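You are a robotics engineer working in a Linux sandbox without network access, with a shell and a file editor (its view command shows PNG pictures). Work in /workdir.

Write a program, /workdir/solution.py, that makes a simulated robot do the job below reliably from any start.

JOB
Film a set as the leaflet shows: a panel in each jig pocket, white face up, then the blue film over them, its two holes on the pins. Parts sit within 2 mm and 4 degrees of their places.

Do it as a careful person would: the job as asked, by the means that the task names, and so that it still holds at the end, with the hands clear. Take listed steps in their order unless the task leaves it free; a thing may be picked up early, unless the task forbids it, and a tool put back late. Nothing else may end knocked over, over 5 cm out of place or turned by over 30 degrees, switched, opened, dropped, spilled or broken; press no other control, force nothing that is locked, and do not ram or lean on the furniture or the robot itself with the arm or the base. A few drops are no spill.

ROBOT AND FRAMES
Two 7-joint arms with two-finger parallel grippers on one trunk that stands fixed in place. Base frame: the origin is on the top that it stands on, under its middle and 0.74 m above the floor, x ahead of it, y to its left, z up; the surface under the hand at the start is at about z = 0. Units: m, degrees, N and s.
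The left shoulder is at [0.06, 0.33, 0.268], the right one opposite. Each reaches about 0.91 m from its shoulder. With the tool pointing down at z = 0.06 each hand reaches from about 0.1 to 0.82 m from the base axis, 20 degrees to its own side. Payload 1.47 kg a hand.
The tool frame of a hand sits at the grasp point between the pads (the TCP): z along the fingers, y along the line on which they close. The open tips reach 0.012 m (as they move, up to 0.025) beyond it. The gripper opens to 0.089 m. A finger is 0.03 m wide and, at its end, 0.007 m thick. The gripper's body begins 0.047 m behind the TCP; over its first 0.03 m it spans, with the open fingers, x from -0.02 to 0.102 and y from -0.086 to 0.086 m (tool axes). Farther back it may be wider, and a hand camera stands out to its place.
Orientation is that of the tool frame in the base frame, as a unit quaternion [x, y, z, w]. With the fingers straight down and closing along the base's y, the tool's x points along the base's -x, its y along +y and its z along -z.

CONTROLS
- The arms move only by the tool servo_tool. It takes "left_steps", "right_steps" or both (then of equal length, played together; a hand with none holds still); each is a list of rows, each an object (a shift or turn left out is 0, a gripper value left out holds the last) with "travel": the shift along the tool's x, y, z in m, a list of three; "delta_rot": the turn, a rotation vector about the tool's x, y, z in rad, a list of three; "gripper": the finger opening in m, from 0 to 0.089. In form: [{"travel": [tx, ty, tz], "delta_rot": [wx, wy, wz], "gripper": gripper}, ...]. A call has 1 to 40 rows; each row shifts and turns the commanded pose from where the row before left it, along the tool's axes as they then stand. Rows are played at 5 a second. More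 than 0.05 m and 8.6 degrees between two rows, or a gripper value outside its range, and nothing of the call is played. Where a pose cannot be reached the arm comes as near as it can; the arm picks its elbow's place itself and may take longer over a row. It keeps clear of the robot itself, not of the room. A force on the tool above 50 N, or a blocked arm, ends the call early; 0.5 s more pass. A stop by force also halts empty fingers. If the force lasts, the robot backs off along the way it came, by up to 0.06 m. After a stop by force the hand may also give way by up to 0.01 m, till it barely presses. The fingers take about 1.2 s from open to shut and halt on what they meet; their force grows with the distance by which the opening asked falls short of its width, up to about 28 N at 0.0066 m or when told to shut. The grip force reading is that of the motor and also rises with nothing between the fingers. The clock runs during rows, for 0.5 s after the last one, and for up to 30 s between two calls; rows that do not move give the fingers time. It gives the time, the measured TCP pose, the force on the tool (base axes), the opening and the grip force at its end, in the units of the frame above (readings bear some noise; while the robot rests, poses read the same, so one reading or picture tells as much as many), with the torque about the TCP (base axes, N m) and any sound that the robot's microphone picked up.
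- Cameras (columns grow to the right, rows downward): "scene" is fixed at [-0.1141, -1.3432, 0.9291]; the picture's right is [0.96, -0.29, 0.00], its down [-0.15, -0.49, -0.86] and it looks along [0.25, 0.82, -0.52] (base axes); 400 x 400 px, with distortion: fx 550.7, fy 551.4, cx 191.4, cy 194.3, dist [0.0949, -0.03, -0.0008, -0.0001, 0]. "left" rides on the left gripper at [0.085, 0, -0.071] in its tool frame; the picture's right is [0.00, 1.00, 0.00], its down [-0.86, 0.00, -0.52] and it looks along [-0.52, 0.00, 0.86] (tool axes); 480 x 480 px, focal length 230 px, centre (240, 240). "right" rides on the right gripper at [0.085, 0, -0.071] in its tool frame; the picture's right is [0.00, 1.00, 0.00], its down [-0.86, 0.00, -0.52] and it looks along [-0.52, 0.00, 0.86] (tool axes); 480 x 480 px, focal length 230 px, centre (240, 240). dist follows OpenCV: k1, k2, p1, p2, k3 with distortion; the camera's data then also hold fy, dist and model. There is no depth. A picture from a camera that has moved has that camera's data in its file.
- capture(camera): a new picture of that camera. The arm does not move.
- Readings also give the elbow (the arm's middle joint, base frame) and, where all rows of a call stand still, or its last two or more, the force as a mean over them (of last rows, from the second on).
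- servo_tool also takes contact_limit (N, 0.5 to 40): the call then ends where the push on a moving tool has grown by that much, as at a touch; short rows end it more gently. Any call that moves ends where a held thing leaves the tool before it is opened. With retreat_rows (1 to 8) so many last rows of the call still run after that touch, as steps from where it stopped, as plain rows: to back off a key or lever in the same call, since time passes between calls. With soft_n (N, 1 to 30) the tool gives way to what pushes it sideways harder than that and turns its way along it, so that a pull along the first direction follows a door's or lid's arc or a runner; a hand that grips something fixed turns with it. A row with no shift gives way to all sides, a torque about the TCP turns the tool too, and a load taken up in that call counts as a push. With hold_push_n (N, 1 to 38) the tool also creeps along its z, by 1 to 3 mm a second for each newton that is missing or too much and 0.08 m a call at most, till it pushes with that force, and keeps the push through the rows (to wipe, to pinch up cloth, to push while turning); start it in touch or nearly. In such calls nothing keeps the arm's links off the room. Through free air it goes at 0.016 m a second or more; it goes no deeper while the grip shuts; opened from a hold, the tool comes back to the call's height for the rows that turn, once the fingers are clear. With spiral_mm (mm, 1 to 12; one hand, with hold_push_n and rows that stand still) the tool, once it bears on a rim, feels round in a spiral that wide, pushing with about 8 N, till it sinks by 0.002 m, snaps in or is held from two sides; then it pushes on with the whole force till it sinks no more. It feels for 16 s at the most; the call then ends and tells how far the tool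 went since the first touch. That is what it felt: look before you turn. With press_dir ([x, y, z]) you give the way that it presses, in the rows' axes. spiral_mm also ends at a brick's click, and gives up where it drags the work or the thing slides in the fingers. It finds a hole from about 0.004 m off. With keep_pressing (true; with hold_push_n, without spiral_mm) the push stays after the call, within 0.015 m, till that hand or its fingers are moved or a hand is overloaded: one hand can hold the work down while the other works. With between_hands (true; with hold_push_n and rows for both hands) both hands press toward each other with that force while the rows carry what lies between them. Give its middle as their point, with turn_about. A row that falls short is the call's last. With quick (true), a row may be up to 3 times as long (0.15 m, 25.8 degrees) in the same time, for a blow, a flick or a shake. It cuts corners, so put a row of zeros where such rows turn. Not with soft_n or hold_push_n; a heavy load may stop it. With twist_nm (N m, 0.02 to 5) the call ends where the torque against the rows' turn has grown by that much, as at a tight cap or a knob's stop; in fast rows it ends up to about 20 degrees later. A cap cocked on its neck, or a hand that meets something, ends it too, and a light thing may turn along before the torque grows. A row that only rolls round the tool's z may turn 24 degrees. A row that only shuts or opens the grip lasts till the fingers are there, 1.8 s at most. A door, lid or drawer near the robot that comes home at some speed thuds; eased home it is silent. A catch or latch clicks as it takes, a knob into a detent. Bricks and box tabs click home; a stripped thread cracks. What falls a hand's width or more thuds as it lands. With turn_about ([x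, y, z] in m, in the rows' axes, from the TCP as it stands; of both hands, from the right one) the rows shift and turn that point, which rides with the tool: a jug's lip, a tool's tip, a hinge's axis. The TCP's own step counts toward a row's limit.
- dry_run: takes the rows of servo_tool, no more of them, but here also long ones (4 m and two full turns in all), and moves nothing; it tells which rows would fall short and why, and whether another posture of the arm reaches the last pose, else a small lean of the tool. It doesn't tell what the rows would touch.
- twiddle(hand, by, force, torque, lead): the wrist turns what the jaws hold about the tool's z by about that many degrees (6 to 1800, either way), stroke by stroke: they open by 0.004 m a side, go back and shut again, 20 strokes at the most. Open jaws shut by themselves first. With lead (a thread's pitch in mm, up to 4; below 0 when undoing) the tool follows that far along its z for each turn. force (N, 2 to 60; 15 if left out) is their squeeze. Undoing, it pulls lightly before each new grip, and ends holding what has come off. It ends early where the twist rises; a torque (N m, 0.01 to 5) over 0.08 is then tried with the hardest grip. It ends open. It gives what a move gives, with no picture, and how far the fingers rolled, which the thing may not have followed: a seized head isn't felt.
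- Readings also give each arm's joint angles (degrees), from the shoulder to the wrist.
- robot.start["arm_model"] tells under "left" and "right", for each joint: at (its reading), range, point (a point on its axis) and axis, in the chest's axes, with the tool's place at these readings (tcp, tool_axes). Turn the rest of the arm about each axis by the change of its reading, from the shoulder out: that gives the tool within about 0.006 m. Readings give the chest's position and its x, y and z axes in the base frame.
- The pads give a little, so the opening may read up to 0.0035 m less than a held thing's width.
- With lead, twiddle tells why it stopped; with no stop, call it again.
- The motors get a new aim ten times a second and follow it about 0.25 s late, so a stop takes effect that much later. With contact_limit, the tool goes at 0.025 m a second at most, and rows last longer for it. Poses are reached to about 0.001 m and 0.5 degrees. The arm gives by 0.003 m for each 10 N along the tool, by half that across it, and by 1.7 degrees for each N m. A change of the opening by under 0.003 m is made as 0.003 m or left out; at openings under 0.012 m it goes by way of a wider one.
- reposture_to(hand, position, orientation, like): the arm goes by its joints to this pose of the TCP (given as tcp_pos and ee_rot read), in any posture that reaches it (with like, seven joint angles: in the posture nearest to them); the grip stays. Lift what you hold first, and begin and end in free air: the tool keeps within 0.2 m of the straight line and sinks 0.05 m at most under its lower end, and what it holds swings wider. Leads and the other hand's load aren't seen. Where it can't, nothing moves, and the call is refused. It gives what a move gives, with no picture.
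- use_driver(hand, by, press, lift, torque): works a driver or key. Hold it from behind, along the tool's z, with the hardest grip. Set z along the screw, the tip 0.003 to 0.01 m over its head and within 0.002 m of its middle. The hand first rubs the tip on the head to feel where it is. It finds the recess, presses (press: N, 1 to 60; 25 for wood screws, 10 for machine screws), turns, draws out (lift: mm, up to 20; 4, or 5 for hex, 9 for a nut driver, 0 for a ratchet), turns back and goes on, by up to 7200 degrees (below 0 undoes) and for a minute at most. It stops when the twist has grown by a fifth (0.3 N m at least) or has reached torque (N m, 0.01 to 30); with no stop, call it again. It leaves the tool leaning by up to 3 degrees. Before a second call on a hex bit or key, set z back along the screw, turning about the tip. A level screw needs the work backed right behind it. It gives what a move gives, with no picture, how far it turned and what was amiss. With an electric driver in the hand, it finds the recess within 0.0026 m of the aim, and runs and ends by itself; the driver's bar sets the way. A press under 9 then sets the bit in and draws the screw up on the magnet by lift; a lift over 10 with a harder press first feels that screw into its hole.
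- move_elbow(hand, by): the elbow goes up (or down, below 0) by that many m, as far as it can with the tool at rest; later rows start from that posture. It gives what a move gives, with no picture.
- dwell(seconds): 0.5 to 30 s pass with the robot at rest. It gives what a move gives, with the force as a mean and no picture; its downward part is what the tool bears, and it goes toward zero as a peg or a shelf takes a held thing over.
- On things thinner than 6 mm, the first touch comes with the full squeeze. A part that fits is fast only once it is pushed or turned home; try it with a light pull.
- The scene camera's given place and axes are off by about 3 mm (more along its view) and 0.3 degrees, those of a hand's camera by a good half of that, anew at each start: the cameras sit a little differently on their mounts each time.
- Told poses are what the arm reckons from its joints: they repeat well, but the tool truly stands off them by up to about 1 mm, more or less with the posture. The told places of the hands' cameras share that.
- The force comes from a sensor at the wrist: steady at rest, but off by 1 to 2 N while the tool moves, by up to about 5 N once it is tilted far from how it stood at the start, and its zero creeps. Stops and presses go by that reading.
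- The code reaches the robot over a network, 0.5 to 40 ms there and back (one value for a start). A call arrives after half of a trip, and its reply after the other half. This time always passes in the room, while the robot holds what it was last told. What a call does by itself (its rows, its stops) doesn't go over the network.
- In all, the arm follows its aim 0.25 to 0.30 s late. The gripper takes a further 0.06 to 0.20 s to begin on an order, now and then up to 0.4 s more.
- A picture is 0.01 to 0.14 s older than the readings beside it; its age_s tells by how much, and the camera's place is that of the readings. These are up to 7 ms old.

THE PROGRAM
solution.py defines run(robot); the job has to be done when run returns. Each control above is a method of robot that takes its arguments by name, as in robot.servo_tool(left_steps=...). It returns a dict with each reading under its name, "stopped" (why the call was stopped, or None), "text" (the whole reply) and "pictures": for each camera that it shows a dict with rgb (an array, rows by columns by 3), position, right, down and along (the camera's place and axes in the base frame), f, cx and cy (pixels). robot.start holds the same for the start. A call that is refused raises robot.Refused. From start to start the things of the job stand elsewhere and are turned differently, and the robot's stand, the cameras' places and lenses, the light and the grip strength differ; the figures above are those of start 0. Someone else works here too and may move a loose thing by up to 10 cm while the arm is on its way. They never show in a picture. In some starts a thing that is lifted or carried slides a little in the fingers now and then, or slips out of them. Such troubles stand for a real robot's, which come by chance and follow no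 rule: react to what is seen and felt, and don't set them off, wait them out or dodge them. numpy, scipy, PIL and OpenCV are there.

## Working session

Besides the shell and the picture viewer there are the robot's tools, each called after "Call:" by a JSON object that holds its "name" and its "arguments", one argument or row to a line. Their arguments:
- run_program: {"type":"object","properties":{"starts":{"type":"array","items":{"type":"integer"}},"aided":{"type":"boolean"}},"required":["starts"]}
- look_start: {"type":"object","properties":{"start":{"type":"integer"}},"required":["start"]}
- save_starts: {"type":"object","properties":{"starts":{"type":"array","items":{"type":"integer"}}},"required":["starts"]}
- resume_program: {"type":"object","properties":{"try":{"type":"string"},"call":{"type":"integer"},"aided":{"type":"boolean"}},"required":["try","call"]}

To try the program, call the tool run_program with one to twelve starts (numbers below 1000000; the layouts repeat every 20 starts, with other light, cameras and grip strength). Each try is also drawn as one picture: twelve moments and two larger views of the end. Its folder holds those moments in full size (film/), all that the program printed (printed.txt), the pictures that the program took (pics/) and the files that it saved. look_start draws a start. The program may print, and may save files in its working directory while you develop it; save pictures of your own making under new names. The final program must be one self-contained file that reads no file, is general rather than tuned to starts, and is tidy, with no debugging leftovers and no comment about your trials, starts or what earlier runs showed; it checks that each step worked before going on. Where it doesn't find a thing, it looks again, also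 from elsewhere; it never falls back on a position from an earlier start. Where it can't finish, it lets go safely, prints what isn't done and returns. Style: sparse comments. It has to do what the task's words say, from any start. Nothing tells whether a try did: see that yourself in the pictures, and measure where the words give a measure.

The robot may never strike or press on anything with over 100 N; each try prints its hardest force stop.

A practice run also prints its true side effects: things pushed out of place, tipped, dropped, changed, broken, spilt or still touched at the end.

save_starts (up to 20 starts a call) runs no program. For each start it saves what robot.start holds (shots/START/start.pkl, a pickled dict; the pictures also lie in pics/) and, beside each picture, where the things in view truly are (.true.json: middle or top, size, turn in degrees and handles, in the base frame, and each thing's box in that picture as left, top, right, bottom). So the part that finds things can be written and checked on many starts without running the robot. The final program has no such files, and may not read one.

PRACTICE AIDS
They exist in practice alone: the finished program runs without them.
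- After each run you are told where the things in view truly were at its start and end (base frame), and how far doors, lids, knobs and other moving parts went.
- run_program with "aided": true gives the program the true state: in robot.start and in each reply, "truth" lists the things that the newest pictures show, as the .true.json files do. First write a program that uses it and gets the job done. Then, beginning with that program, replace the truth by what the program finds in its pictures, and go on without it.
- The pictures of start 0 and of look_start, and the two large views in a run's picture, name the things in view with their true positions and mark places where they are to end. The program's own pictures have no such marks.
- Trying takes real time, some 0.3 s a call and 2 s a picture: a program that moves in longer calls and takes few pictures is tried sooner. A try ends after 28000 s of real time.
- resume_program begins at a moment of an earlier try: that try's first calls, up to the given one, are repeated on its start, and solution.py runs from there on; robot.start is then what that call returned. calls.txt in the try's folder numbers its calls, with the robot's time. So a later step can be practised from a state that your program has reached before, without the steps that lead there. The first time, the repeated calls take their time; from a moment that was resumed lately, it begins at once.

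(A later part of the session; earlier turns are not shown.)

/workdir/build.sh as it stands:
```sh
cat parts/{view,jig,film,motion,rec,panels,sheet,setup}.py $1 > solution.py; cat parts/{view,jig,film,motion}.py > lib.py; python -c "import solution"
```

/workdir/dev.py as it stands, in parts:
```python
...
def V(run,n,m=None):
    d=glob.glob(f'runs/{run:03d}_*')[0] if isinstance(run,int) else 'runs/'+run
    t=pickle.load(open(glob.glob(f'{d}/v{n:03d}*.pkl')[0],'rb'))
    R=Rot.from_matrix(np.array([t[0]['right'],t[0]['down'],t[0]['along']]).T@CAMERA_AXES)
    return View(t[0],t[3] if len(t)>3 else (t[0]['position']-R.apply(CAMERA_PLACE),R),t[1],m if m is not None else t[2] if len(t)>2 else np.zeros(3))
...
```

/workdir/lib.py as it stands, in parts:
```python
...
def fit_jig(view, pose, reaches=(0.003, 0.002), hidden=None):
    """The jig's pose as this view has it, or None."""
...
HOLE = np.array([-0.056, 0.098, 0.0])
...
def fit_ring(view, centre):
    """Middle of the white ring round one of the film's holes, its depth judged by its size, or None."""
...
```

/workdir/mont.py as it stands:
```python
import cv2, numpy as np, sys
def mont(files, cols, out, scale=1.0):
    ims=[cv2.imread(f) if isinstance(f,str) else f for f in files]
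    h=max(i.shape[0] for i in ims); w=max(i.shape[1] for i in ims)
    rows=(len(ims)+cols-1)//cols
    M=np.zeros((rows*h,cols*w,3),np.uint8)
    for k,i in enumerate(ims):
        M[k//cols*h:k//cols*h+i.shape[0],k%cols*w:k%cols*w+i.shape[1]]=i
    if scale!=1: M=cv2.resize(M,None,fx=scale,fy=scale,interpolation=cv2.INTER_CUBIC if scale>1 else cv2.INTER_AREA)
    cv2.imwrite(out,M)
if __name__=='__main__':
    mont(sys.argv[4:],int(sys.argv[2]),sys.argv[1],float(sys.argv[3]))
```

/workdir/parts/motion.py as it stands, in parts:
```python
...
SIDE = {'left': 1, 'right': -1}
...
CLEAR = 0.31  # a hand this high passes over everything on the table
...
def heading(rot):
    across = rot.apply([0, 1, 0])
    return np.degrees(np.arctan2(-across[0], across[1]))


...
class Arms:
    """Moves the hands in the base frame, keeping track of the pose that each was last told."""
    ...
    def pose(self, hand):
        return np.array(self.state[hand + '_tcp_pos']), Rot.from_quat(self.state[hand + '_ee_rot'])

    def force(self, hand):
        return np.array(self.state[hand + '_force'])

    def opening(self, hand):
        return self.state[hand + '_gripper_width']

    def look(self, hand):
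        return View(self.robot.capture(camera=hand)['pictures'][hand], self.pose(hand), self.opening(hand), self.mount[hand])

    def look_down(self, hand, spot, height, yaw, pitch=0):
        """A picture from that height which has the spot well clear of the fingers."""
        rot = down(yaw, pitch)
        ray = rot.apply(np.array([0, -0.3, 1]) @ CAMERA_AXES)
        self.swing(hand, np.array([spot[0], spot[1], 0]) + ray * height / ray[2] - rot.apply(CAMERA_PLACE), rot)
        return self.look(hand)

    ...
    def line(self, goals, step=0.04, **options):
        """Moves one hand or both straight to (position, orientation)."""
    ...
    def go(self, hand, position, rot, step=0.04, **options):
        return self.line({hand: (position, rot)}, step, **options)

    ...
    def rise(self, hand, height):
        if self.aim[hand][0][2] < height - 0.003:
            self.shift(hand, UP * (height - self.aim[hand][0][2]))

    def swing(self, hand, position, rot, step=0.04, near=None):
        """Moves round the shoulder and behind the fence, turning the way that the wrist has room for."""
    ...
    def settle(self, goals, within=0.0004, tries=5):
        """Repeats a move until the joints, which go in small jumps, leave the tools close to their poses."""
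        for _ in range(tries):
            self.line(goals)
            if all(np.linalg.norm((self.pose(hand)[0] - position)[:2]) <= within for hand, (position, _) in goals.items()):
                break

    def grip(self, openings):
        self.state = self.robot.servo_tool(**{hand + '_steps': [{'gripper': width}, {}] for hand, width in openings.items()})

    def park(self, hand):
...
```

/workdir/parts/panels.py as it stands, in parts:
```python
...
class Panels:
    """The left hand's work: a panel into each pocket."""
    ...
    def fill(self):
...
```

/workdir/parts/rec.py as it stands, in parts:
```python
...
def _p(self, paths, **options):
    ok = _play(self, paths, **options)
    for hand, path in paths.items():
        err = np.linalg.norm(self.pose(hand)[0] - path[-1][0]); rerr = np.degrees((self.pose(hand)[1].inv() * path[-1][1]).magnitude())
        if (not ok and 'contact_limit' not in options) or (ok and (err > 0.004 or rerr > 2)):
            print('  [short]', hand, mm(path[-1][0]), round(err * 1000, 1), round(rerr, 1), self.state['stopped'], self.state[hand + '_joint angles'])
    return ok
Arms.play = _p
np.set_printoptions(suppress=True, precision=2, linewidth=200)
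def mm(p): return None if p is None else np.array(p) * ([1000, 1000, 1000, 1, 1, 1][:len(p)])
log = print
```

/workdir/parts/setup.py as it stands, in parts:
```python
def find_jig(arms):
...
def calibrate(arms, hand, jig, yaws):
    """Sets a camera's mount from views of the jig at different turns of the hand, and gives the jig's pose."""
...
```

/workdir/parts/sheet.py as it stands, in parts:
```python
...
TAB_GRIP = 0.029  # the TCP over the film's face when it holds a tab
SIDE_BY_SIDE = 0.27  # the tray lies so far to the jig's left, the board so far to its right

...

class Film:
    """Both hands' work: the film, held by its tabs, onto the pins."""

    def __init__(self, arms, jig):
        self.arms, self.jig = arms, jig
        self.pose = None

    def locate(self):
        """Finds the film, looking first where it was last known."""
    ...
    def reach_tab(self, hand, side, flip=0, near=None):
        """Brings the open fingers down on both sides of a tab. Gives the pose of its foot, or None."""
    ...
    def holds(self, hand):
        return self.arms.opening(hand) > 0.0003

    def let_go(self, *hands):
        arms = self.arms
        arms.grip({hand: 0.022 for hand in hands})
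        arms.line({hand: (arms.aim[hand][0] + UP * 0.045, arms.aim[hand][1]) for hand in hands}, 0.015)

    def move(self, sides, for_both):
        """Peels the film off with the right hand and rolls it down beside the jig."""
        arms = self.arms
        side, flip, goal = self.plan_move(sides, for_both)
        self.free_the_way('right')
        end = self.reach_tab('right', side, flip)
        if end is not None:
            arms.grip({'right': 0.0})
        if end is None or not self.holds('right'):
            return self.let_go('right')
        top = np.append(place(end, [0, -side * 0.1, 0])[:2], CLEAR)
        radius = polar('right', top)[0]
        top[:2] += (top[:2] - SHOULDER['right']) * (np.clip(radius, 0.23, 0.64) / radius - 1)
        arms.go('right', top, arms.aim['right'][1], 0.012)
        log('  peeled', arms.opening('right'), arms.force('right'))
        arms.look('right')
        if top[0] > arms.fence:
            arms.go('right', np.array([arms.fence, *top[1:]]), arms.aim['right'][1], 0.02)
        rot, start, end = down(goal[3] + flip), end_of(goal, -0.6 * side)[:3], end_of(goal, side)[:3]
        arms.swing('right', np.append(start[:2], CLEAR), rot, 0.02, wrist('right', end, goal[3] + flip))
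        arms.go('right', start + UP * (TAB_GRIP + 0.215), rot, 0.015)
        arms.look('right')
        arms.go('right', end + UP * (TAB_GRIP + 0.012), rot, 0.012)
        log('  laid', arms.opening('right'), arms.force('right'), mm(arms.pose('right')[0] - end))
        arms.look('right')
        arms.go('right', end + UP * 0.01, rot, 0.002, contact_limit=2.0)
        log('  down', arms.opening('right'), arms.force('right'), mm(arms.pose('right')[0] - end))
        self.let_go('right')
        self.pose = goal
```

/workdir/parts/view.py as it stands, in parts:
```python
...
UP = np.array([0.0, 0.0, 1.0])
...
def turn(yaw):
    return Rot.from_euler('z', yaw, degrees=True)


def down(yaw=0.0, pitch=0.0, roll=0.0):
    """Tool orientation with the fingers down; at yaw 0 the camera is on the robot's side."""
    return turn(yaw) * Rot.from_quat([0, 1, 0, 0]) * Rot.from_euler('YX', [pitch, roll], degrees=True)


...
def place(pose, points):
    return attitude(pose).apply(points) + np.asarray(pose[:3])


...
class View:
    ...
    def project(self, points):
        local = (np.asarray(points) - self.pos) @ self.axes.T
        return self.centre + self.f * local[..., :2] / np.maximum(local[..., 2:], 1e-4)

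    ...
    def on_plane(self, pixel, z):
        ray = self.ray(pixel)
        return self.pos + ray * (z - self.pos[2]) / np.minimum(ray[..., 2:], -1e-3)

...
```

Call:
{"name": "run_program", "arguments": {
  "starts": [6]
}}

```text
start 6: the program ran to its end; ended at 103 s after 50 calls; force stops 0; side effects: none; picture: runs/013_start6/film.png
truly, at the start (base frame, m): framed light panel middle [0.411, 0.292, 0.014], turned -91.0 degrees; framed light panel middle [0.417, 0.199, 0.014], turned -90.0 degrees; framed light panel middle [0.347, 0.299, 0.014], turned -87.0 degrees; framed light panel middle [0.357, 0.198, 0.014], turned -92.0 degrees; framed light panel middle [0.274, 0.298, 0.014], turned -91.0 degrees; framed light panel middle [0.282, 0.197, 0.014], turned -90.0 degrees; blue tabbed film middle [0.522, -0.535, 0.013], turned -73.0 degrees; filming leaflet middle [0.584, -0.137, 0.133], turned -89.0 degrees
truly, at the end (base frame, m): framed light panel middle [0.411, 0.292, 0.014], turned -91.0 degrees; framed light panel middle [0.417, 0.199, 0.014], turned -90.0 degrees; framed light panel middle [0.347, 0.299, 0.014], turned -87.0 degrees; framed light panel middle [0.357, 0.198, 0.014], turned -92.0 degrees; framed light panel middle [0.274, 0.298, 0.014], turned -91.0 degrees; framed light panel middle [0.282, 0.197, 0.014], turned -90.0 degrees; blue tabbed film middle [0.349, -0.292, 0.019], turned -114.0 degrees
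  [view] v000_left_find_jig t=15
jig 0.76214796 [354. -16.   0.   0.]
  [view] v001_left_calibrate t=18
cal [353.14 -17.27  -0.25   0.08]
  [view] v002_left_calibrate t=21
cal [348.32 -15.61  -0.37   0.03]
mount [-1.57 -3.03 -1.2 ] [349.9  -18.85]
  [view] v003_right_calibrate t=31
cal [350.05 -20.68  -2.34   0.23]
  [view] v004_right_calibrate t=34
cal [349.05 -20.03  -2.18   0.23]
mount [ 0.81  0.47 -2.22] [349.87 -19.87]
  [view] v005_right_locate t=38
film 0.91 [ 520. -532.    5.   18.] [ 522.38 -534.62    3.57   16.72]
  plans [(np.float64(0.8), -1, 0, array([ 350., -289.,   10.,  -24.]))]
  [view] v006_right_reach_tab t=50
  end right [ 552.87 -636.14    3.57   16.72] [ 551.89 -635.68    1.03   16.87]
  [view] v007_right_reach_tab t=51
  end right [ 551.89 -635.68    1.03   16.87] [ 552.14 -635.61    0.77   16.97]
  touch [ 0.16  0.41 23.73] [-0.4  0.2  1. ]
  peeled 0.0007 [-0.1  0.1 -0.2]
  [view] v008_right_move t=64
  [view] v009_right_move t=86
  laid 0.0007 [-0.4  0.  -0.2] [-1.58 -0.08 41.5 ]
  [view] v010_right_move t=92
  down 0.0007 [-0.1  0.   0. ] [-1.58 -0.08 41.  ]
  [view] v011_right_locate t=99
film 0.87 [ 349.9  -292.85    5.    -26.  ] [ 350.39 -291.38    8.29  -24.46]
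0.005329663194730607
```

```bash
cd /workdir; cat runs/013_start6/calls.txt | tail -22 | cut -c1-200; python - <<'E'
from dev import *
mont([np.ascontiguousarray(V(13,n).rgb[:,:,::-1]) for n in (6,7,8,9,10,11)],3,'v/a.png',0.9)
E
```

```text
29 52.0 s servo_tool
30 55.1 s servo_tool
31 55.9 s servo_tool
32 58.1 s servo_tool
33 63.6 s servo_tool
34 63.6 s capture
35 65.6 s servo_tool
36 74.2 s servo_tool
37 82.8 s servo_tool
38 85.0 s servo_tool
39 86.3 s servo_tool
40 86.3 s capture
41 91.5 s servo_tool
42 91.5 s capture
43 92.5 s servo_tool
44 93.9 s servo_tool
45 95.2 s servo_tool
46 97.2 s servo_tool
47 98.9 s servo_tool
48 99.0 s capture
49 101.2 s servo_tool
50 103.0 s move_elbow
```

View /workdir/v/a.png

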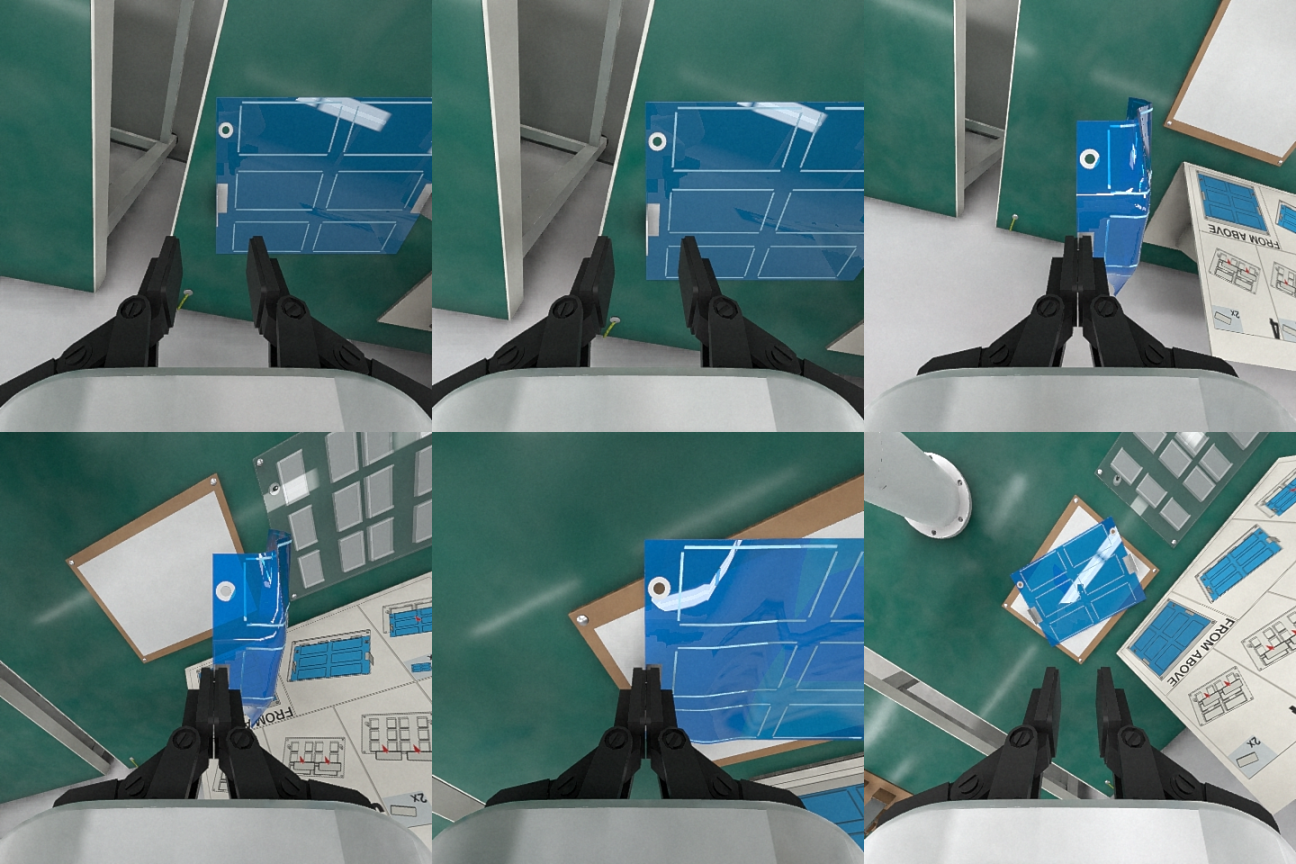

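```bash
cd /workdir; python - <<'E'
s=open('parts/rec.py').read()
s=s.replace("    return ok\n","    if not ok and 'contact_limit' in options and 'changed by as much' not in self.state['stopped']: print('  [stop]', self.state['stopped'])\n    return ok\n")
open('parts/rec.py','w').write(s)
E
cat > job_f2.py <<'E'


def run(robot):
    arms = Arms(robot)
    arms.mount = {'left': np.array([-1.57, -3.03, -1.2]) / 1000, 'right': np.array([0.81, 0.47, -2.22]) / 1000}
    jig = np.array([0.3499, -0.01885, 0, 0.05]); arms.fence = 0.38
    film = Film(arms, jig)
    film.pose = np.array([0.35039, -0.29138, 0.0083, -24.46])
    ends = {hand: film.reach_tab(hand, side, near=-150) for hand, side in SIDE.items()}
    log({h: mm(e) for h, e in ends.items()}, np.linalg.norm(ends['left'][:2] - ends['right'][:2]))
    arms.grip({hand: 0.0 for hand in SIDE})
    def show(tag):
        log(tag, [(arms.opening(h), arms.force(h)) for h in SIDE], round(1000 * np.linalg.norm(arms.pose('left')[0] - arms.pose('right')[0]), 1))
    show('gripped')
    for h in SIDE: log(arms.state[h + '_joint angles'])
    def hold(pose, span):
        return {h: (place(pose, [0, s * span / 2, TAB_GRIP]), down(pose[3])) for h, s in SIDE.items()}
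    mid = (ends['left'] + ends['right']) / 2
    for up, span in ((0.01, 0.206), (0.02, 0.2), (0.03, 0.195), (0.045, 0.19), (0.06, 0.19), (0.06, 0.205), (0.06, 0.209), (0.06, 0.211), (0.06, 0.212), (0.06, 0.213), (0.06, 0.214)):
        arms.line(hold(mid + [0, 0, up, 0], span), 0.005)
        show((up, span))
        if (up, span) in ((0.03, 0.195), (0.06, 0.19), (0.06, 0.211)):
            arms.look('left'); arms.look('right')
    arms.line(hold(mid + [0, 0, 0.06, 0], 0.209), 0.005)
    arms.line(hold(jig + [0, 0, 0.06, 0], 0.209), 0.015)
    show('over')
    for up in (0.06, 0.04):
        arms.settle(hold(jig + [0, 0, up, 0], 0.212))
        show(up)
        for h, s in SIDE.items():
            v = arms.look(h)
            want = place(jig + [0, 0, up, 0], HOLE * [1, s, 1])
            log(h, mm(want), mm(fit_ring(v, want)), arms.state[h + '_joint angles'])
E
bash build.sh job_f2.py
```

```text
(no output)
```

Call:
{"name": "resume_program", "arguments": {
  "try": "013_start6",
  "call": 50
}}

```text
start 6: the program ran to its end; ended at 159 s after 52 calls; force stops 0; side effects: fs film is still touched; picture: runs/014_start6/film.png
truly, at the start (base frame, m): framed light panel middle [0.411, 0.292, 0.014], turned -91.0 degrees; framed light panel middle [0.417, 0.199, 0.014], turned -90.0 degrees; framed light panel middle [0.347, 0.299, 0.014], turned -87.0 degrees; framed light panel middle [0.357, 0.198, 0.014], turned -92.0 degrees; framed light panel middle [0.274, 0.298, 0.014], turned -91.0 degrees; framed light panel middle [0.282, 0.197, 0.014], turned -90.0 degrees; blue tabbed film middle [0.522, -0.535, 0.013], turned -73.0 degrees; filming leaflet middle [0.584, -0.137, 0.133], turned -89.0 degrees
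truly, at the end (base frame, m): framed light panel middle [0.411, 0.292, 0.014], turned -91.0 degrees; framed light panel middle [0.417, 0.199, 0.014], turned -90.0 degrees; framed light panel middle [0.347, 0.299, 0.014], turned -87.0 degrees; framed light panel middle [0.357, 0.198, 0.014], turned -92.0 degrees; framed light panel middle [0.274, 0.298, 0.014], turned -91.0 degrees; framed light panel middle [0.282, 0.197, 0.014], turned -90.0 degrees; blue tabbed film middle [0.351, -0.02, 0.039], turned -90.0 degrees; filming leaflet middle [0.584, -0.137, 0.133], turned -89.0 degrees
])} 0.21272191791469144
gripped [(0.0007, array([-1. , -1.2,  0. ])), (0.0007, array([0.6, 3. , 0.2]))] 210.4
[43.8, 44.1, 17.7, 88.3, -16.0, 50.1, -137.3]
[4.5, -17.7, -22.7, 172.5, -16.0, 24.7, -158.6]
  [short] left [ 391.21 -197.19   45.18] 9.1 0.6 None [44.2, 44.1, 17.5, 87.8, -16.3, 50.9, -136.9]
  [short] right [ 306.49 -384.96   45.18] 5.8 0.8 None [4.2, -18.8, -21.2, 172.2, -17.0, 26.5, -156.6]
(0.01, 0.206) [(0.0013, array([  5.3,  -9.2, -14. ])), (0.002, array([  5.1,  -5.1, -15.6]))] 208.8
(0.02, 0.2) [(0.0013, array([ 1.3, -2.3, -5.7])), (0.0013, array([-0.3, -5.1, -4.4]))] 203.0
  [short] left [ 388.95 -202.2    65.18] 6.1 0.6 None [44.4, 42.8, 18.3, 85.9, -15.7, 54.3, -136.9]
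(0.03, 0.195) [(0.0013, array([  4.7,  -8.9, -11.9])), (0.0013, array([ 2.8, -0.6, -8.4]))] 194.4
  [view] v004_left_run t=136
  [view] v005_right_run t=136
(0.045, 0.19) [(0.0007, array([ 0.7, -0.1, -0.2])), (0.0007, array([-0.7,  0.1,  0. ]))] 190.1
(0.06, 0.19) [(0.0007, array([0. , 0. , 0.2])), (0.0007, array([-0.2,  0.2,  0.1]))] 189.8
  [view] v006_left_run t=139
  [view] v007_right_run t=139
(0.06, 0.205) [(0.0007, array([ 0.9, -0.5, -0.1])), (0.0013, array([-0.5,  0.7,  0.1]))] 204.8
(0.06, 0.209) [(0.0007, array([ 1.3, -0.8, -0.1])), (0.0013, array([-1.5,  0.6, -0.2]))] 208.7
(0.06, 0.211) [(0.0007, array([-0.2, -2.7,  0. ])), (0.0013, array([ 0.1,  2.5, -0.3]))] 210.9
  [view] v008_left_run t=143
  [view] v009_right_run t=143
(0.06, 0.212) [(0.0007, array([-0.4, -2.7, -0.1])), (0.0013, array([ 0. ,  2.6, -0.2]))] 210.9
(0.06, 0.213) [(0.0007, array([-0.5, -3.5,  0. ])), (0.0013, array([0.5, 3.5, 0. ]))] 211.0
(0.06, 0.214) [(0.0007, array([-0.7, -4.3,  0.1])), (0.0013, array([0.1, 4.3, 0.1]))] 211.2
over [(0.0007, array([ 2. , -0.3,  0. ])), (0.0013, array([-2.3,  0.3,  0.2]))] 209.5
0.06 [(0.0007, array([ 1.7, -2.5, -0.1])), (0.0013, array([-2.3,  2.3,  0.2]))] 210.4
  [view] v010_left_run t=155
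left [293.81  79.1   60.  ] [298.01  79.18  48.31] [23.3, -3.7, 16.9, 146.8, 1.8, 36.5, -141.2]
  [view] v011_right_run t=155
right [ 293.99 -116.9    60.  ] [ 299.91 -117.3    44.11] [35.6, -7.5, -0.2, 151.0, -0.1, 36.5, -144.5]
0.04 [(0.0007, array([ 1.6, -2.4, -0.1])), (0.0013, array([-2.2,  2.4,  0.4]))] 210.6
  [view] v012_left_run t=159
left [293.81  79.1   40.  ] [295.99  78.64  33.28] [23.1, -0.3, 17.0, 147.4, 0.2, 32.8, -140.0]
  [view] v013_right_run t=159
right [ 293.99 -116.9    40.  ] [ 296.75 -117.77   30.78] [35.5, -4.2, -0.3, 151.9, 0.2, 32.3, -144.9]
```

```bash
cd /workdir; head -12 runs/014_start6/printed.txt; python - <<'E'
from dev import *
mont([np.ascontiguousarray(V(14,n).rgb[:,:,::-1]) for n in (4,6,10,5,11,13)],3,'v/a.png',1.0)
E
```

```text
  [view] v000_left_reach_tab t=114
  end left [ 394.28 -194.89    8.3   -24.46] [ 393.02 -194.3     7.92  -24.55]
  [view] v001_left_reach_tab t=114
  end left [ 393.02 -194.3     7.92  -24.55] [ 392.88 -194.25    7.64  -24.53]
  touch [ 0.32 -0.35 22.26] [ 0.2 -0.2  0.1]
  [view] v002_right_reach_tab t=125
  end right [ 306.5  -387.87    8.3   -24.46] [ 304.78 -388.08    7.58  -24.09]
  [view] v003_right_reach_tab t=126
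  end right [ 304.78 -388.08    7.58  -24.09] [ 304.82 -387.89    7.56  -24.04]
  touch [ 0.68 -0.21 23.24] [0.  0.2 1.1]
{'left': array([ 392.88, -194.25,    5.73,  -24.53]), 'right': array([ 304.82, -387.89,    6.63,  -24.04])} 0.21272191791469144
gripped [(0.0007, array([-1. , -1.2,  0. ])), (0.0007, array([0.6, 3. , 0.2]))] 210.4
```

View /workdir/v/a.png

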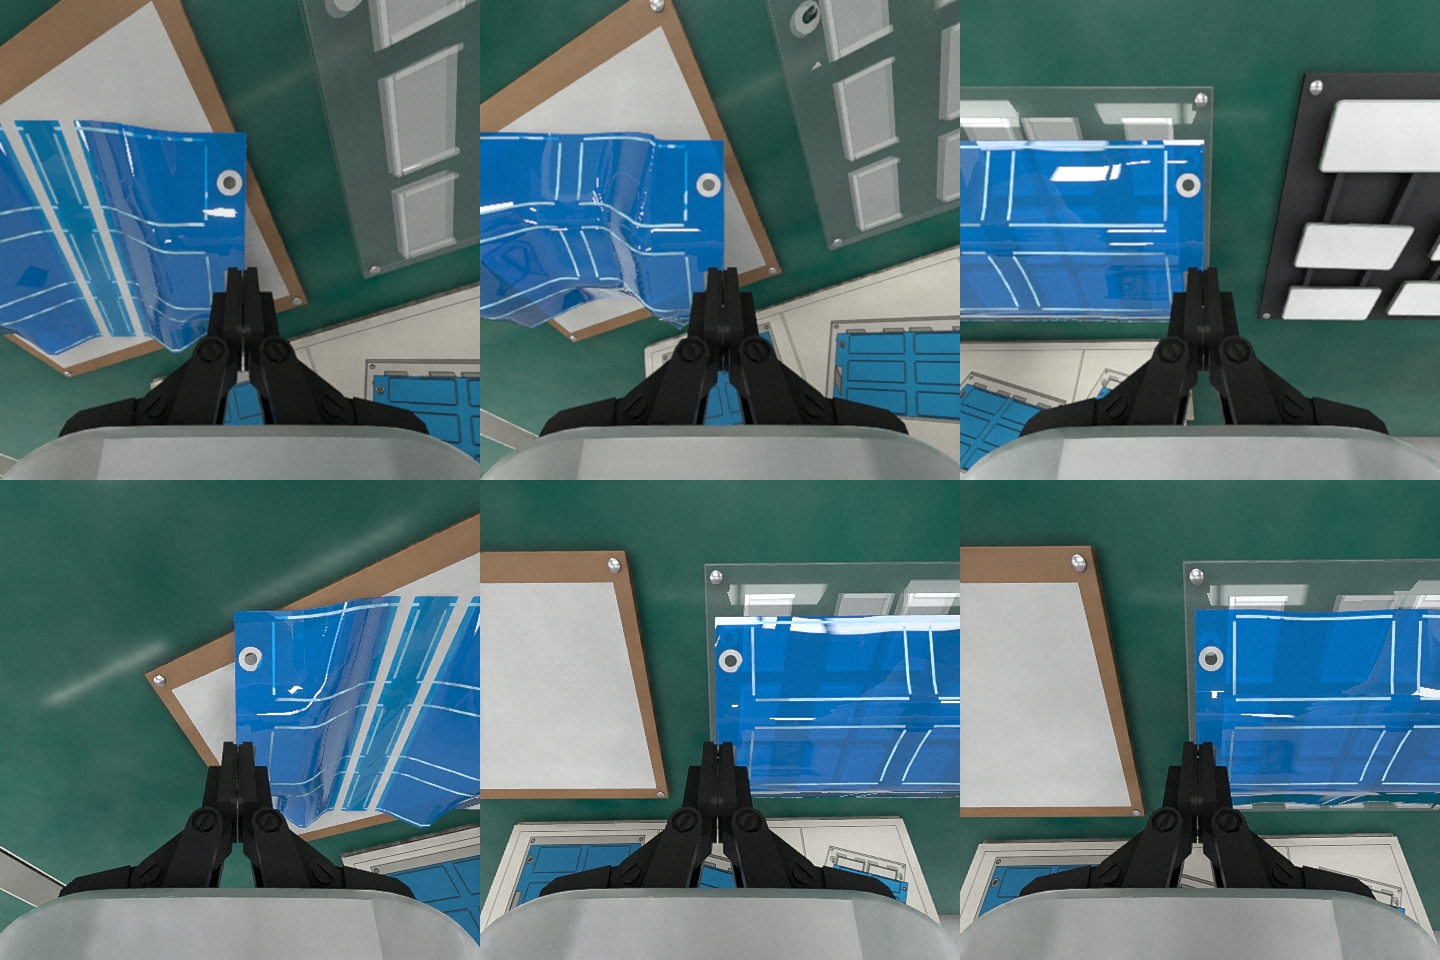

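```bash
cd /workdir; python - <<'E'
s=open('parts/sheet.py').read()
s=s.replace("""        arms.go('right', end + UP * (TAB_GRIP + 0.012), rot, 0.012)
        log('  laid', arms.opening('right'), arms.force('right'), mm(arms.pose('right')[0] - end))
        arms.look('right')
        arms.go('right', end + UP * 0.01, rot, 0.002, contact_limit=2.0)
        log('  down', arms.opening('right'), arms.force('right'), mm(arms.pose('right')[0] - end))
""","""        arms.go('right', end + UP * (TAB_GRIP + 0.005), rot, 0.012)
        log('  laid', arms.opening('right'), arms.force('right'), mm(arms.pose('right')[0] - end))
""").replace("        arms.look('right')\n","")
s+='''
    def lift(self):
        """Peels the film off with a tab in each hand and spreads it. Gives the hands' distance, or None."""
        arms, ends = self.arms, {}
        for hand in SIDE:
            arms.park(hand)
        for hand, side in SIDE.items():
            ends[hand] = self.reach_tab(hand, side, near=-150)
            if ends[hand] is None:
                return self.let_go(*ends)
        arms.grip({hand: 0.0 for hand in SIDE})
        if not all(self.holds(hand) for hand in SIDE):
            return self.let_go(*SIDE)
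        middle = (ends['left'] + ends['right']) / 2
        span = np.linalg.norm((arms.pose('left')[0] - arms.pose('right')[0])[:2])
        arms.line(both_tabs(middle + [0, 0, 0.05, 0], span - 0.024), 0.005)
        log('  peeled', [(arms.opening(hand), arms.force(hand)) for hand in SIDE])
        middle[2] = CARRY
        arms.line(both_tabs(middle, span - 0.003), 0.005)
        arms.line(both_tabs(self.jig + [0, 0, CARRY, 0], span - 0.003), 0.015)
        log('  over', span, [(arms.opening(hand), arms.force(hand)) for hand in SIDE])
        return span
'''
s=s.replace("class Film:",'''def both_tabs(film, span):
    return {hand: (place(film, [0, side * span / 2, TAB_GRIP]), down(film[3])) for hand, side in SIDE.items()}


class Film:''')
s=s.replace("SIDE_BY_SIDE =","CARRY = 0.07  # at this height the drooping sides of the spread film clear the pins\nSIDE_BY_SIDE =",1)
open('parts/sheet.py','w').write(s)
E
cat > job_f3.py <<'E'


def run(robot):
    arms = Arms(robot)
    try:
        for hand in SIDE:
            arms.rise(hand, CLEAR + 0.02)
        for hand in SIDE:
            arms.park(hand)
        jig = find_jig(arms)
        arms.fence = jig[0] + 0.03
        pins = {}
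        for hand in ('right', 'left'):
            jig = calibrate(arms, hand, jig, (SIDE[hand] * 90, 0))
            position, rot = both_tabs(jig + [0, 0, 0.045, 0], 0.212)[hand]
            arms.swing(hand, position + UP * 0.05, rot, near=-150)
            arms.settle({hand: (position, rot)})
            fit = fit_jig(arms.look(hand), jig)
            pins[hand] = place(fit, HOLE * [1, SIDE[hand], 1])
            log('pin', mm(fit), mm(pins[hand]))
            arms.park(hand)
        pickle.dump((arms.mount, jig, pins), open('state.pkl', 'wb'))
        Panels(arms, jig).fill()
        film = Film(arms, jig)
        film.locate()
        film.move((-1, 1), 1)
        film.locate()
        film.lift()
    except Unfinished as reason:
        print('Not done:', reason)
E
bash build.sh job_f3.py
```

```text
(no output)
```

Call:
{"name": "run_program", "arguments": {
  "starts": [6]
}}

```text
start 6: the program ran to its end; ended at 276 s after 185 calls; force stops 0; side effects: fs film is still touched; picture: runs/015_start6/film.png
truly, at the start (base frame, m): framed light panel middle [0.411, 0.292, 0.014], turned -91.0 degrees; framed light panel middle [0.417, 0.199, 0.014], turned -90.0 degrees; framed light panel middle [0.347, 0.299, 0.014], turned -87.0 degrees; framed light panel middle [0.357, 0.198, 0.014], turned -92.0 degrees; framed light panel middle [0.274, 0.298, 0.014], turned -91.0 degrees; framed light panel middle [0.282, 0.197, 0.014], turned -90.0 degrees; blue tabbed film middle [0.522, -0.535, 0.013], turned -73.0 degrees; filming leaflet middle [0.584, -0.137, 0.133], turned -89.0 degrees
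truly, at the end (base frame, m): framed light panel middle [0.294, -0.066, 0.014], turned -90.0 degrees; framed light panel middle [0.35, -0.066, 0.014], turned -90.0 degrees; framed light panel middle [0.406, -0.066, 0.014], turned -90.0 degrees; framed light panel middle [0.294, 0.027, 0.014], turned -90.0 degrees; blue tabbed film middle [0.352, -0.019, 0.062], turned -90.0 degrees; filming leaflet middle [0.584, -0.137, 0.133], turned -89.0 degrees
at t=144
  held [  -7.     -0.46   20.65  -89.94   -0.27 -159.92] off [ 0.54 -1.15] [-0.3   0.12  0.11] jig [349.98 -19.19   0.3    0.03]
  [view] v027_left_seat t=146
  held [  -6.98   -0.28   20.3   -89.97   -0.2  -159.96] off [0.16 0.64] [0.17 0.06 0.17] jig [349.79 -19.35   0.33   0.02]
  touch [0.09 0.31 1.81]
  [view] v028_left_seat t=150
  placed (array([-0.12, -0.08,  0.61]), array([-0.05, -0.35, -0.21]))
  [view] v029_left_take t=153
panel [410.77 294.14  15.     0.  ] -> [410.47 292.88  15.53  -0.72   0.71  -0.16]
  down [0.62 0.38 0.45] [ 1.  -1.2  0.7]
  [view] v030_left_seat t=162
  held [  -5.98   -0.12   20.65  -90.17   -0.21 -159.78] off [-0.07  0.09] [-0.3   0.1   0.11] jig [349.86 -19.39  -0.13  -0.02]
  [view] v031_left_seat t=163
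  held [  -6.02   -0.12   20.57  -89.94    0.29 -160.02] off [ 0.28 -0.32] [ 0.1  -0.61 -0.23] jig [350.   -18.88  -0.53  -0.05]
  touch [-0.12  0.25  2.78]
  [view] v032_left_seat t=168
  placed (array([ 0.25, -0.31,  0.45]), array([ 0.12, -0.02,  0.01]))
  [view] v033_left_survey t=170
seated [np.True_, np.True_, np.True_, np.True_, np.True_, np.True_] []
  [view] v034_right_locate t=177
film 0.91 [ 524. -532.    5.   18.] [ 523.1  -533.55    3.2    16.81]
  plans [(np.float64(0.8), -1, 0, array([ 350., -289.,   10.,  -24.]))]
  [view] v035_right_reach_tab t=189
  end right [ 553.75 -635.02    3.2    16.81] [ 551.29 -635.95    0.17   16.95]
  [view] v036_right_reach_tab t=190
  end right [ 551.29 -635.95    0.17   16.95] [ 550.97 -635.88   -0.21   16.93]
  touch [ 0.63  0.08 24.01] [-0.9  0.4  0.7]
  peeled 0.0007 [0.  0.2 0.2]
  laid 0.0007 [-0.5  0.4  0.4] [-0.33 -0.47 34.8 ]
  [view] v037_right_locate t=236
film 0.87 [ 349.77 -293.36    5.    -26.  ] [ 351.57 -291.68    8.5   -24.39]
  [view] v038_left_reach_tab t=247
  end left [ 395.35 -195.14    8.5   -24.39] [ 394.96 -194.05    8.05  -24.34]
  [view] v039_left_reach_tab t=248
  end left [ 394.96 -194.05    8.05  -24.34] [ 395.06 -194.45    7.34  -24.45]
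  touch [-0.26  0.05 22.56] [ 0.  -0.2  0.5]
  [view] v040_right_reach_tab t=259
  end right [ 307.79 -388.22    8.5   -24.39] [ 306.96 -387.52    7.56  -24.  ]
  [view] v041_right_reach_tab t=260
  end right [ 306.96 -387.52    7.56  -24.  ] [ 307.17 -387.7     7.49  -24.02]
  touch [ 0.63 -0.2  23.71] [-1.   0.   1.4]
  peeled [(0.0013, array([ 2. , -0.8, -0.3])), (0.0013, array([-2.1,  0.6, -0.1]))]
  over 0.21036931810508872 [(0.0013, array([ 2.9, -0.8,  0.1])), (0.0013, array([-2.8,  0.3,  0.4]))]
```

```bash
cd /workdir; grep -E "pin|mount|placed|touch|short|cal " runs/015_start6/printed.txt; tail -3 runs/015_start6/calls.txt; ls runs/015_start6 | grep -v '^v0'
```

```text
cal [349.07 -19.87  -1.98   0.26]
  [short] right [439.62 -16.    89.42] 74.6 72.5 None [27.7, 2.0, 6.2, 141.7, 24.9, 34.6, -94.0]
cal [349.37 -20.13  -2.05   0.25]
mount [ 1.02 -0.26 -2.17] [350.09 -19.  ]
  [short] right [ 350.56 -125.    124.  ] 74.2 73.6 None [27.6, 1.8, 6.2, 141.8, 24.9, 34.7, -94.6]
  [short] right [ 350.56 -125.     74.  ] 51.4 55.2 None [-55.7, 35.3, 87.3, 141.2, -36.9, 42.3, -66.6]
  [short] right [ 350.56 -125.     74.  ] 50.0 54.8 None [-55.8, 35.4, 87.3, 141.4, -37.0, 42.3, -66.9]
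  [short] right [ 350.56 -125.     74.  ] 50.5 54.8 None [-55.8, 35.4, 87.4, 141.3, -37.0, 42.4, -67.0]
  [short] right [ 350.56 -125.     74.  ] 50.4 54.8 None [-55.8, 35.4, 87.4, 141.3, -37.0, 42.4, -67.0]
  [short] right [ 350.56 -125.     74.  ] 50.4 54.8 None [-55.8, 35.4, 87.4, 141.3, -37.0, 42.4, -67.0]
pin [349.08 -18.77  -0.34   0.28] [ 293.56 -117.04   -0.34]
  [short] right [377.5 -84.  150. ] 64.3 0.0 None [-55.8, 35.4, 87.4, 141.3, -37.0, 42.4, -67.0]
cal [348.07 -15.94  -0.23   0.01]
cal [353.2  -17.66  -0.36   0.07]
mount [-1.69 -3.21 -1.23] [349.77 -19.36]
pin [349.65 -19.76  -0.53   0.03] [293.6   78.2   -0.53]
  touch [0.13 0.31 0.31]
  placed (array([0.37, 0.12, 0.24]), array([-0.11, -0.2 ,  0.22]))
  touch [ 0.36 -0.13  0.21]
  placed (array([-0.04,  0.15,  0.47]), array([-0.19, -0.11, -0.1 ]))
  touch [-0.03 -0.11  0.31]
  placed (array([ 0.17, -0.09,  0.45]), array([-0.13, -0.14,  0.1 ]))
  touch [-0.61 -0.33  0.69]
  placed (array([-0.48,  0.06,  0.89]), array([ 0.22, -0.38,  0.03]))
  touch [0.09 0.31 1.81]
  placed (array([-0.12, -0.08,  0.61]), array([-0.05, -0.35, -0.21]))
  touch [-0.12  0.25  2.78]
  placed (array([ 0.25, -0.31,  0.45]), array([ 0.12, -0.02,  0.01]))
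  touch [ 0.63  0.08 24.01] [-0.9  0.4  0.7]
  touch [-0.26  0.05 22.56] [ 0.  -0.2  0.5]
  touch [ 0.63 -0.2  23.71] [-1.   0.   1.4]
183 269.9 s servo_tool
184 271.2 s servo_tool
185 275.6 s servo_tool
calls.txt
film
film.png
pics
printed.txt
solution.py
state.pkl
```

```bash
cd /workdir; head -24 runs/015_start6/calls.txt; head -8 runs/015_start6/printed.txt; cat > job_f4.py <<'E'


def run(robot):
    arms = Arms(robot)
    arms.fence = 0.384
    print(arms.pose('right')[0], heading(arms.pose('right')[1]), arms.state['right_joint angles'], arms.state['right_elbow'])
    real = robot.servo_tool
    class R:
        Refused = robot.Refused
        def servo_tool(self, **k):
            print(robot.dry_run(**k)['text'])
            r = real(**k); print(r['text'][:900]); return r
        def capture(self, **k): return robot.capture(**k)
    arms.robot = R()
    arms.look_down('right', np.array([0.374, -0.016]), 0.18, 0, 15)
E
bash build.sh job_f4.py
```

```text
1 1.2 s servo_tool
2 2.1 s servo_tool
3 5.3 s servo_tool
4 6.9 s move_elbow
5 10.1 s servo_tool
6 11.4 s move_elbow
7 15.3 s servo_tool
8 15.3 s capture
9 18.9 s servo_tool
10 18.9 s capture
11 20.1 s servo_tool
12 20.1 s capture
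13 20.9 s servo_tool
14 24.0 s servo_tool
15 24.9 s servo_tool
16 25.6 s servo_tool
17 26.4 s servo_tool
18 27.2 s servo_tool
19 27.2 s capture
20 28.0 s servo_tool
21 31.1 s servo_tool
22 32.5 s move_elbow
23 35.6 s servo_tool
24 35.6 s capture
  [view] v000_left_find_jig t=15
jig 0.76214796 [354. -16.   0.   0.]
  [view] v001_right_calibrate t=19
cal [349.07 -19.87  -1.98   0.26]
  [short] right [439.62 -16.    89.42] 74.6 72.5 None [27.7, 2.0, 6.2, 141.7, 24.9, 34.6, -94.0]
  [view] v002_right_calibrate t=20
cal [349.37 -20.13  -2.05   0.25]
mount [ 1.02 -0.26 -2.17] [350.09 -19.  ]
```

Call:
{"name": "resume_program", "arguments": {
  "try": "015_start6",
  "call": 9
}}

```text
start 6: the program ran to its end; ended at 22 s after 3 calls; force stops 0; side effects: none; picture: runs/016_start6/film.png
truly, at the start (base frame, m): framed light panel middle [0.411, 0.292, 0.014], turned -91.0 degrees; framed light panel middle [0.417, 0.199, 0.014], turned -90.0 degrees; framed light panel middle [0.347, 0.299, 0.014], turned -87.0 degrees; framed light panel middle [0.357, 0.198, 0.014], turned -92.0 degrees; framed light panel middle [0.274, 0.298, 0.014], turned -91.0 degrees; framed light panel middle [0.282, 0.197, 0.014], turned -90.0 degrees; blue tabbed film middle [0.522, -0.535, 0.013], turned -73.0 degrees; filming leaflet middle [0.584, -0.137, 0.133], turned -89.0 degrees
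truly, at the end (base frame, m): framed light panel middle [0.411, 0.292, 0.014], turned -91.0 degrees; framed light panel middle [0.417, 0.199, 0.014], turned -90.0 degrees; framed light panel middle [0.357, 0.198, 0.014], turned -92.0 degrees; blue tabbed film middle [0.522, -0.535, 0.013], turned -73.0 degrees; filming leaflet middle [0.584, -0.137, 0.133], turned -89.0 degrees
[ 0.37 -0.08  0.09] -89.9298857064844 [28.2, -2.9, 7.0, 148.7, 26.7, 28.2, -77.8] [0.0902, -0.3071, 0.5628]
right hand would fall short: row 4, 5, 6 (row 4: the arm would meet the other arm; short by 0.004 m and 3.0 degrees; no clear posture reaches the last pose from here; it does with the tool turned by [10.0, 11.0, -3.0] degrees about the base axes)
clock: 22.0
left_tcp_pos: [0.3901, -0.029, 0.329]
left_ee_rot: [-0.005, 0.992, 0.001, -0.13]
left_force: [-0.6, -0.5, -0.7]
left_ft_torque: [0.09, -0.05, -0.01]
left_gripper_width: 0.0888
left_gripper_force: 0.0
left_joint angles: [27.5, 11.8, 17.1, 85.4, 6.9, 94.0, -135.0]
left_elbow: [0.1491, 0.266, 0.545]
right_tcp_pos: [0.3929, -0.0646, 0.0888]
right_ee_rot: [0.539, 0.832, 0.07, -0.109]
right_force: [0.1, 0.2, -0.4]
right_ft_torque: [0.0, 0.0, 0.01]
right_gripper_width: 0.0888
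right_gripper_force: 0.0
right_joint angles: [130.3, -30.2, -98.3, 138.7, -25.2, 37.5, -63.7]
right_elbow: [0.1991, -0.414, 0.517]
right hand out of reach, approached as far as the arm can: row 4 (row 4: the arm would meet the other arm; short by 0.004 m and 3.0 degrees)
right joints allow a turn about the tool's z of: [0.0, -10.0]
chest position: [-0.0, -0.0002, 0.2679]
chest axes: [[1.0, 0.0, 0.0], [0.0, 1.0,
  [short] right [439.62 -16.    89.42] 67.4 65.9 None [130.3, -30.2, -98.3, 138.7, -25.2, 37.5, -63.7]
  [view] v000_right_run t=22
```

```bash
cd /workdir; cat > job_f5.py <<'E'


def run(robot):
    arms = Arms(robot)
    arms.mount, jig, pins = pickle.load(open('/workdir/runs/015_start6/state.pkl', 'rb'))
    def show(tag):
        log(tag, [(arms.opening(h), arms.force(h)) for h in SIDE], round(1000 * np.linalg.norm(arms.pose('left')[0] - arms.pose('right')[0]), 1))
    def rings():
        out = {}
        for h, s in SIDE.items():
            v = arms.look(h)
            foot = v.tcp - UP * TAB_GRIP
            want = foot + turn(heading(v.rot)).apply([HOLE[0], -s * 0.008, 0])
            r = fit_ring(v, want + [0.002, 0, -0.008])
            flat = None if r is None else v.on_plane(v.project(r), foot[2])
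            log('   ', h, 'ring-pin', None if r is None else mm(r - pins[h]), 'flat-pin', None if r is None else mm(flat - pins[h]), 'flat-want', None if r is None else mm(flat - want))
            out[h] = None if r is None else flat - pins[h]
        return out
    goals = both_tabs(jig + [0, 0, 0.055, 0], 0.2095)
    arms.settle(goals); show('start')
    off = rings()
    dy = (off['left'][1] + off['right'][1]) / 2
    goals = {h: (arms.pose(h)[0] - [off[h][0], dy, 0], goals[h][1]) for h in SIDE}
    for z in (0.055, 0.045, 0.04, 0.035, 0.03, 0.025, 0.02, 0.016):
        arms.settle({h: (np.append(p[:2], z + TAB_GRIP), r) for h, (p, r) in goals.items()}, 0.0005, 3)
        show(z); rings()
    arms.grip({h: 0.022 for h in SIDE}); show('open')
    arms.line({h: (arms.aim[h][0] + UP * 0.045, arms.aim[h][1]) for h in SIDE}, 0.01)
    for h, s in SIDE.items():
        r = fit_ring(arms.look(h), pins[h] * [1, 1, 0] + UP * 0.0155)
        log(h, None if r is None else mm(r - pins[h]))
    arms.park('right')
    arms.rise('left', 0.15)
    arms.look_down('left', jig, 0.21, 90, 10)
    arms.look_down('left', jig, 0.21, 0, 10)
    arms.park('left')
E
bash build.sh job_f5.py
```

```text
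(no output)
```

Call:
{"name": "resume_program", "arguments": {
  "try": "015_start6",
  "call": 185
}}

```text
start 6: the program ran to its end; ended at 319 s after 57 calls; force stops 0; side effects: none; picture: runs/017_start6/film.png
truly, at the start (base frame, m): framed light panel middle [0.411, 0.292, 0.014], turned -91.0 degrees; framed light panel middle [0.417, 0.199, 0.014], turned -90.0 degrees; framed light panel middle [0.347, 0.299, 0.014], turned -87.0 degrees; framed light panel middle [0.357, 0.198, 0.014], turned -92.0 degrees; framed light panel middle [0.274, 0.298, 0.014], turned -91.0 degrees; framed light panel middle [0.282, 0.197, 0.014], turned -90.0 degrees; blue tabbed film middle [0.522, -0.535, 0.013], turned -73.0 degrees; filming leaflet middle [0.584, -0.137, 0.133], turned -89.0 degrees
truly, at the end (base frame, m): blue tabbed film middle [0.351, -0.019, 0.028], turned -90.0 degrees
t=283
    left ring-pin [ 2.83 -0.78 34.3 ] flat-pin [-0.59 -0.2  45.13] flat-want [0.09 1.12 0.  ]
  [view] v005_right_rings t=283
    right ring-pin [ 4.62 -0.35 29.89] flat-pin [-0.14 -1.18 45.64] flat-want [ 0.04 -1.71  0.  ]
0.04 [(0.0013, array([ 2.8, -0.2, -0.3])), (0.0013, array([-2.6,  0.1,  0.6]))] 210.0
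  [view] v006_left_rings t=285
    left ring-pin [ 1.36 -0.13 32.89] flat-pin [-0.98  0.28 40.43] flat-want [-0.4  1.   0. ]
  [view] v007_right_rings t=285
    right ring-pin [ 2.43 -0.49 29.67] flat-pin [-0.84 -1.06 40.74] flat-want [-0.86 -1.59  0.  ]
0.035 [(0.0013, array([ 2.7,  0. , -0.2])), (0.0013, array([-3. ,  0.1,  0.1]))] 209.6
  [view] v008_left_rings t=287
    left ring-pin [ 0.82 -0.34 28.42] flat-pin [-1.33  0.06 35.43] flat-want [-0.75  0.88  0.  ]
  [view] v009_right_rings t=287
    right ring-pin [ 0.5  -0.19 29.38] flat-pin [-1.24 -0.52 35.34] flat-want [-1.17 -1.35  0.  ]
0.03 [(0.0013, array([ 3. ,  0. , -0.3])), (0.0013, array([-3. ,  0.2,  0.6]))] 208.4
  [view] v010_left_rings t=289
    left ring-pin [-1.15 -0.55 29.54] flat-pin [-1.51 -0.47 30.73] flat-want [-1.13  1.04  0.  ]
  [view] v011_right_rings t=289
    right ring-pin [-0.04  0.   27.48] flat-pin [-0.79 -0.13 30.04] flat-want [-1.11 -1.46  0.  ]
0.025 [(0.0013, array([ 2.7, -0.1, -0.3])), (0.0013, array([-3. , -0.2,  0.6]))] 209.5
  [view] v012_left_rings t=290
    left ring-pin [-1.17 -0.23 25.64] flat-pin [-1.19 -0.22 25.73] flat-want [-0.71  0.6   0.  ]
  [view] v013_right_rings t=290
    right ring-pin [-0.19 -0.24 24.04] flat-pin [-0.49 -0.31 25.04] flat-want [-0.41 -1.24  0.  ]
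0.02 [(0.0013, array([ 2.9,  0.7, -0.1])), (0.0013, array([-3. , -0.7,  0.4]))] 210.2
  [view] v014_left_rings t=293
    left ring-pin [-1.57 -0.1  21.63] flat-pin [-1.29 -0.15 20.73] flat-want [-0.53  0.58 -0.  ]
  [view] v015_right_rings t=293
    right ring-pin [ 0.73 -0.69 21.81] flat-pin [ 1.25 -0.57 20.14] flat-want [ 1.25 -0.89 -0.  ]
0.016 [(0.0013, array([2.6, 1.8, 0.6])), (0.0013, array([-2.3, -2.2,  0.3]))] 210.6
  [view] v016_left_rings t=295
    left ring-pin [-1.04  0.26 18.94] flat-pin [-0.19  0.09 16.23] flat-want [ 0.18  0.21 -0.  ]
  [view] v017_right_rings t=295
    right ring-pin None flat-pin None flat-want None
open [(0.0221, array([ 0.6, -0.1, -0.1])), (0.0221, array([-0.5, -0.1,  0.6]))] 210.9
  [view] v018_left_run t=299
left [-0.86  0.58 21.26]
  [view] v019_right_run t=299
right [ 2.76  0.03 17.85]
  [view] v020_left_run t=310
  [view] v021_left_run t=313
```

```bash
cd /workdir; head -12 runs/017_start6/printed.txt; python - <<'E'
from dev import *
def crop(n,c=None):
    v=V(17,n); im=v.rgb[:,:,::-1]
    return cv2.resize(np.ascontiguousarray(im[120:240,180:300]),None,fx=2.5,fy=2.5,interpolation=cv2.INTER_CUBIC)
mont([crop(n) for n in (8,10,12,14,16,9,11,13,15,17)],5,'v/a.png',1.0)
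mont([np.ascontiguousarray(V(17,n).rgb[:,:,::-1]) for n in (10,16,18,19,20,21)],3,'v/b.png',1.0)
E
```

```text
start [(0.0013, array([ 1.9, -0.4, -0.3])), (0.0013, array([-2.3,  0.3,  0.2]))] 209.2
  [view] v000_left_rings t=280
    left ring-pin [ 4.71 -0.5  44.09] flat-pin [ 0.99  0.13 55.83] flat-want [0.42 1.11 0.  ]
  [view] v001_right_rings t=280
    right ring-pin [ 5.52  0.09 38.23] flat-pin [ 0.48 -0.66 55.14] flat-want [ 0.34 -1.5   0.  ]
0.055 [(0.0013, array([ 2.1, -0.2,  0.2])), (0.0013, array([-2.5,  0.2,  0.4]))] 209.7
  [view] v002_left_rings t=280
    left ring-pin [ 3.58 -0.48 43.38] flat-pin [-0.13  0.15 55.03] flat-want [0.57 0.86 0.  ]
  [view] v003_right_rings t=280
    right ring-pin [ 5.    0.02 38.01] flat-pin [-0.05 -0.83 54.64] flat-want [ 0.51 -1.68  0.  ]
0.045 [(0.0013, array([ 2.9, -0.8,  0. ])), (0.0013, array([-2.7,  0.3,  0.1]))] 209.4
  [view] v004_left_rings t=283
```

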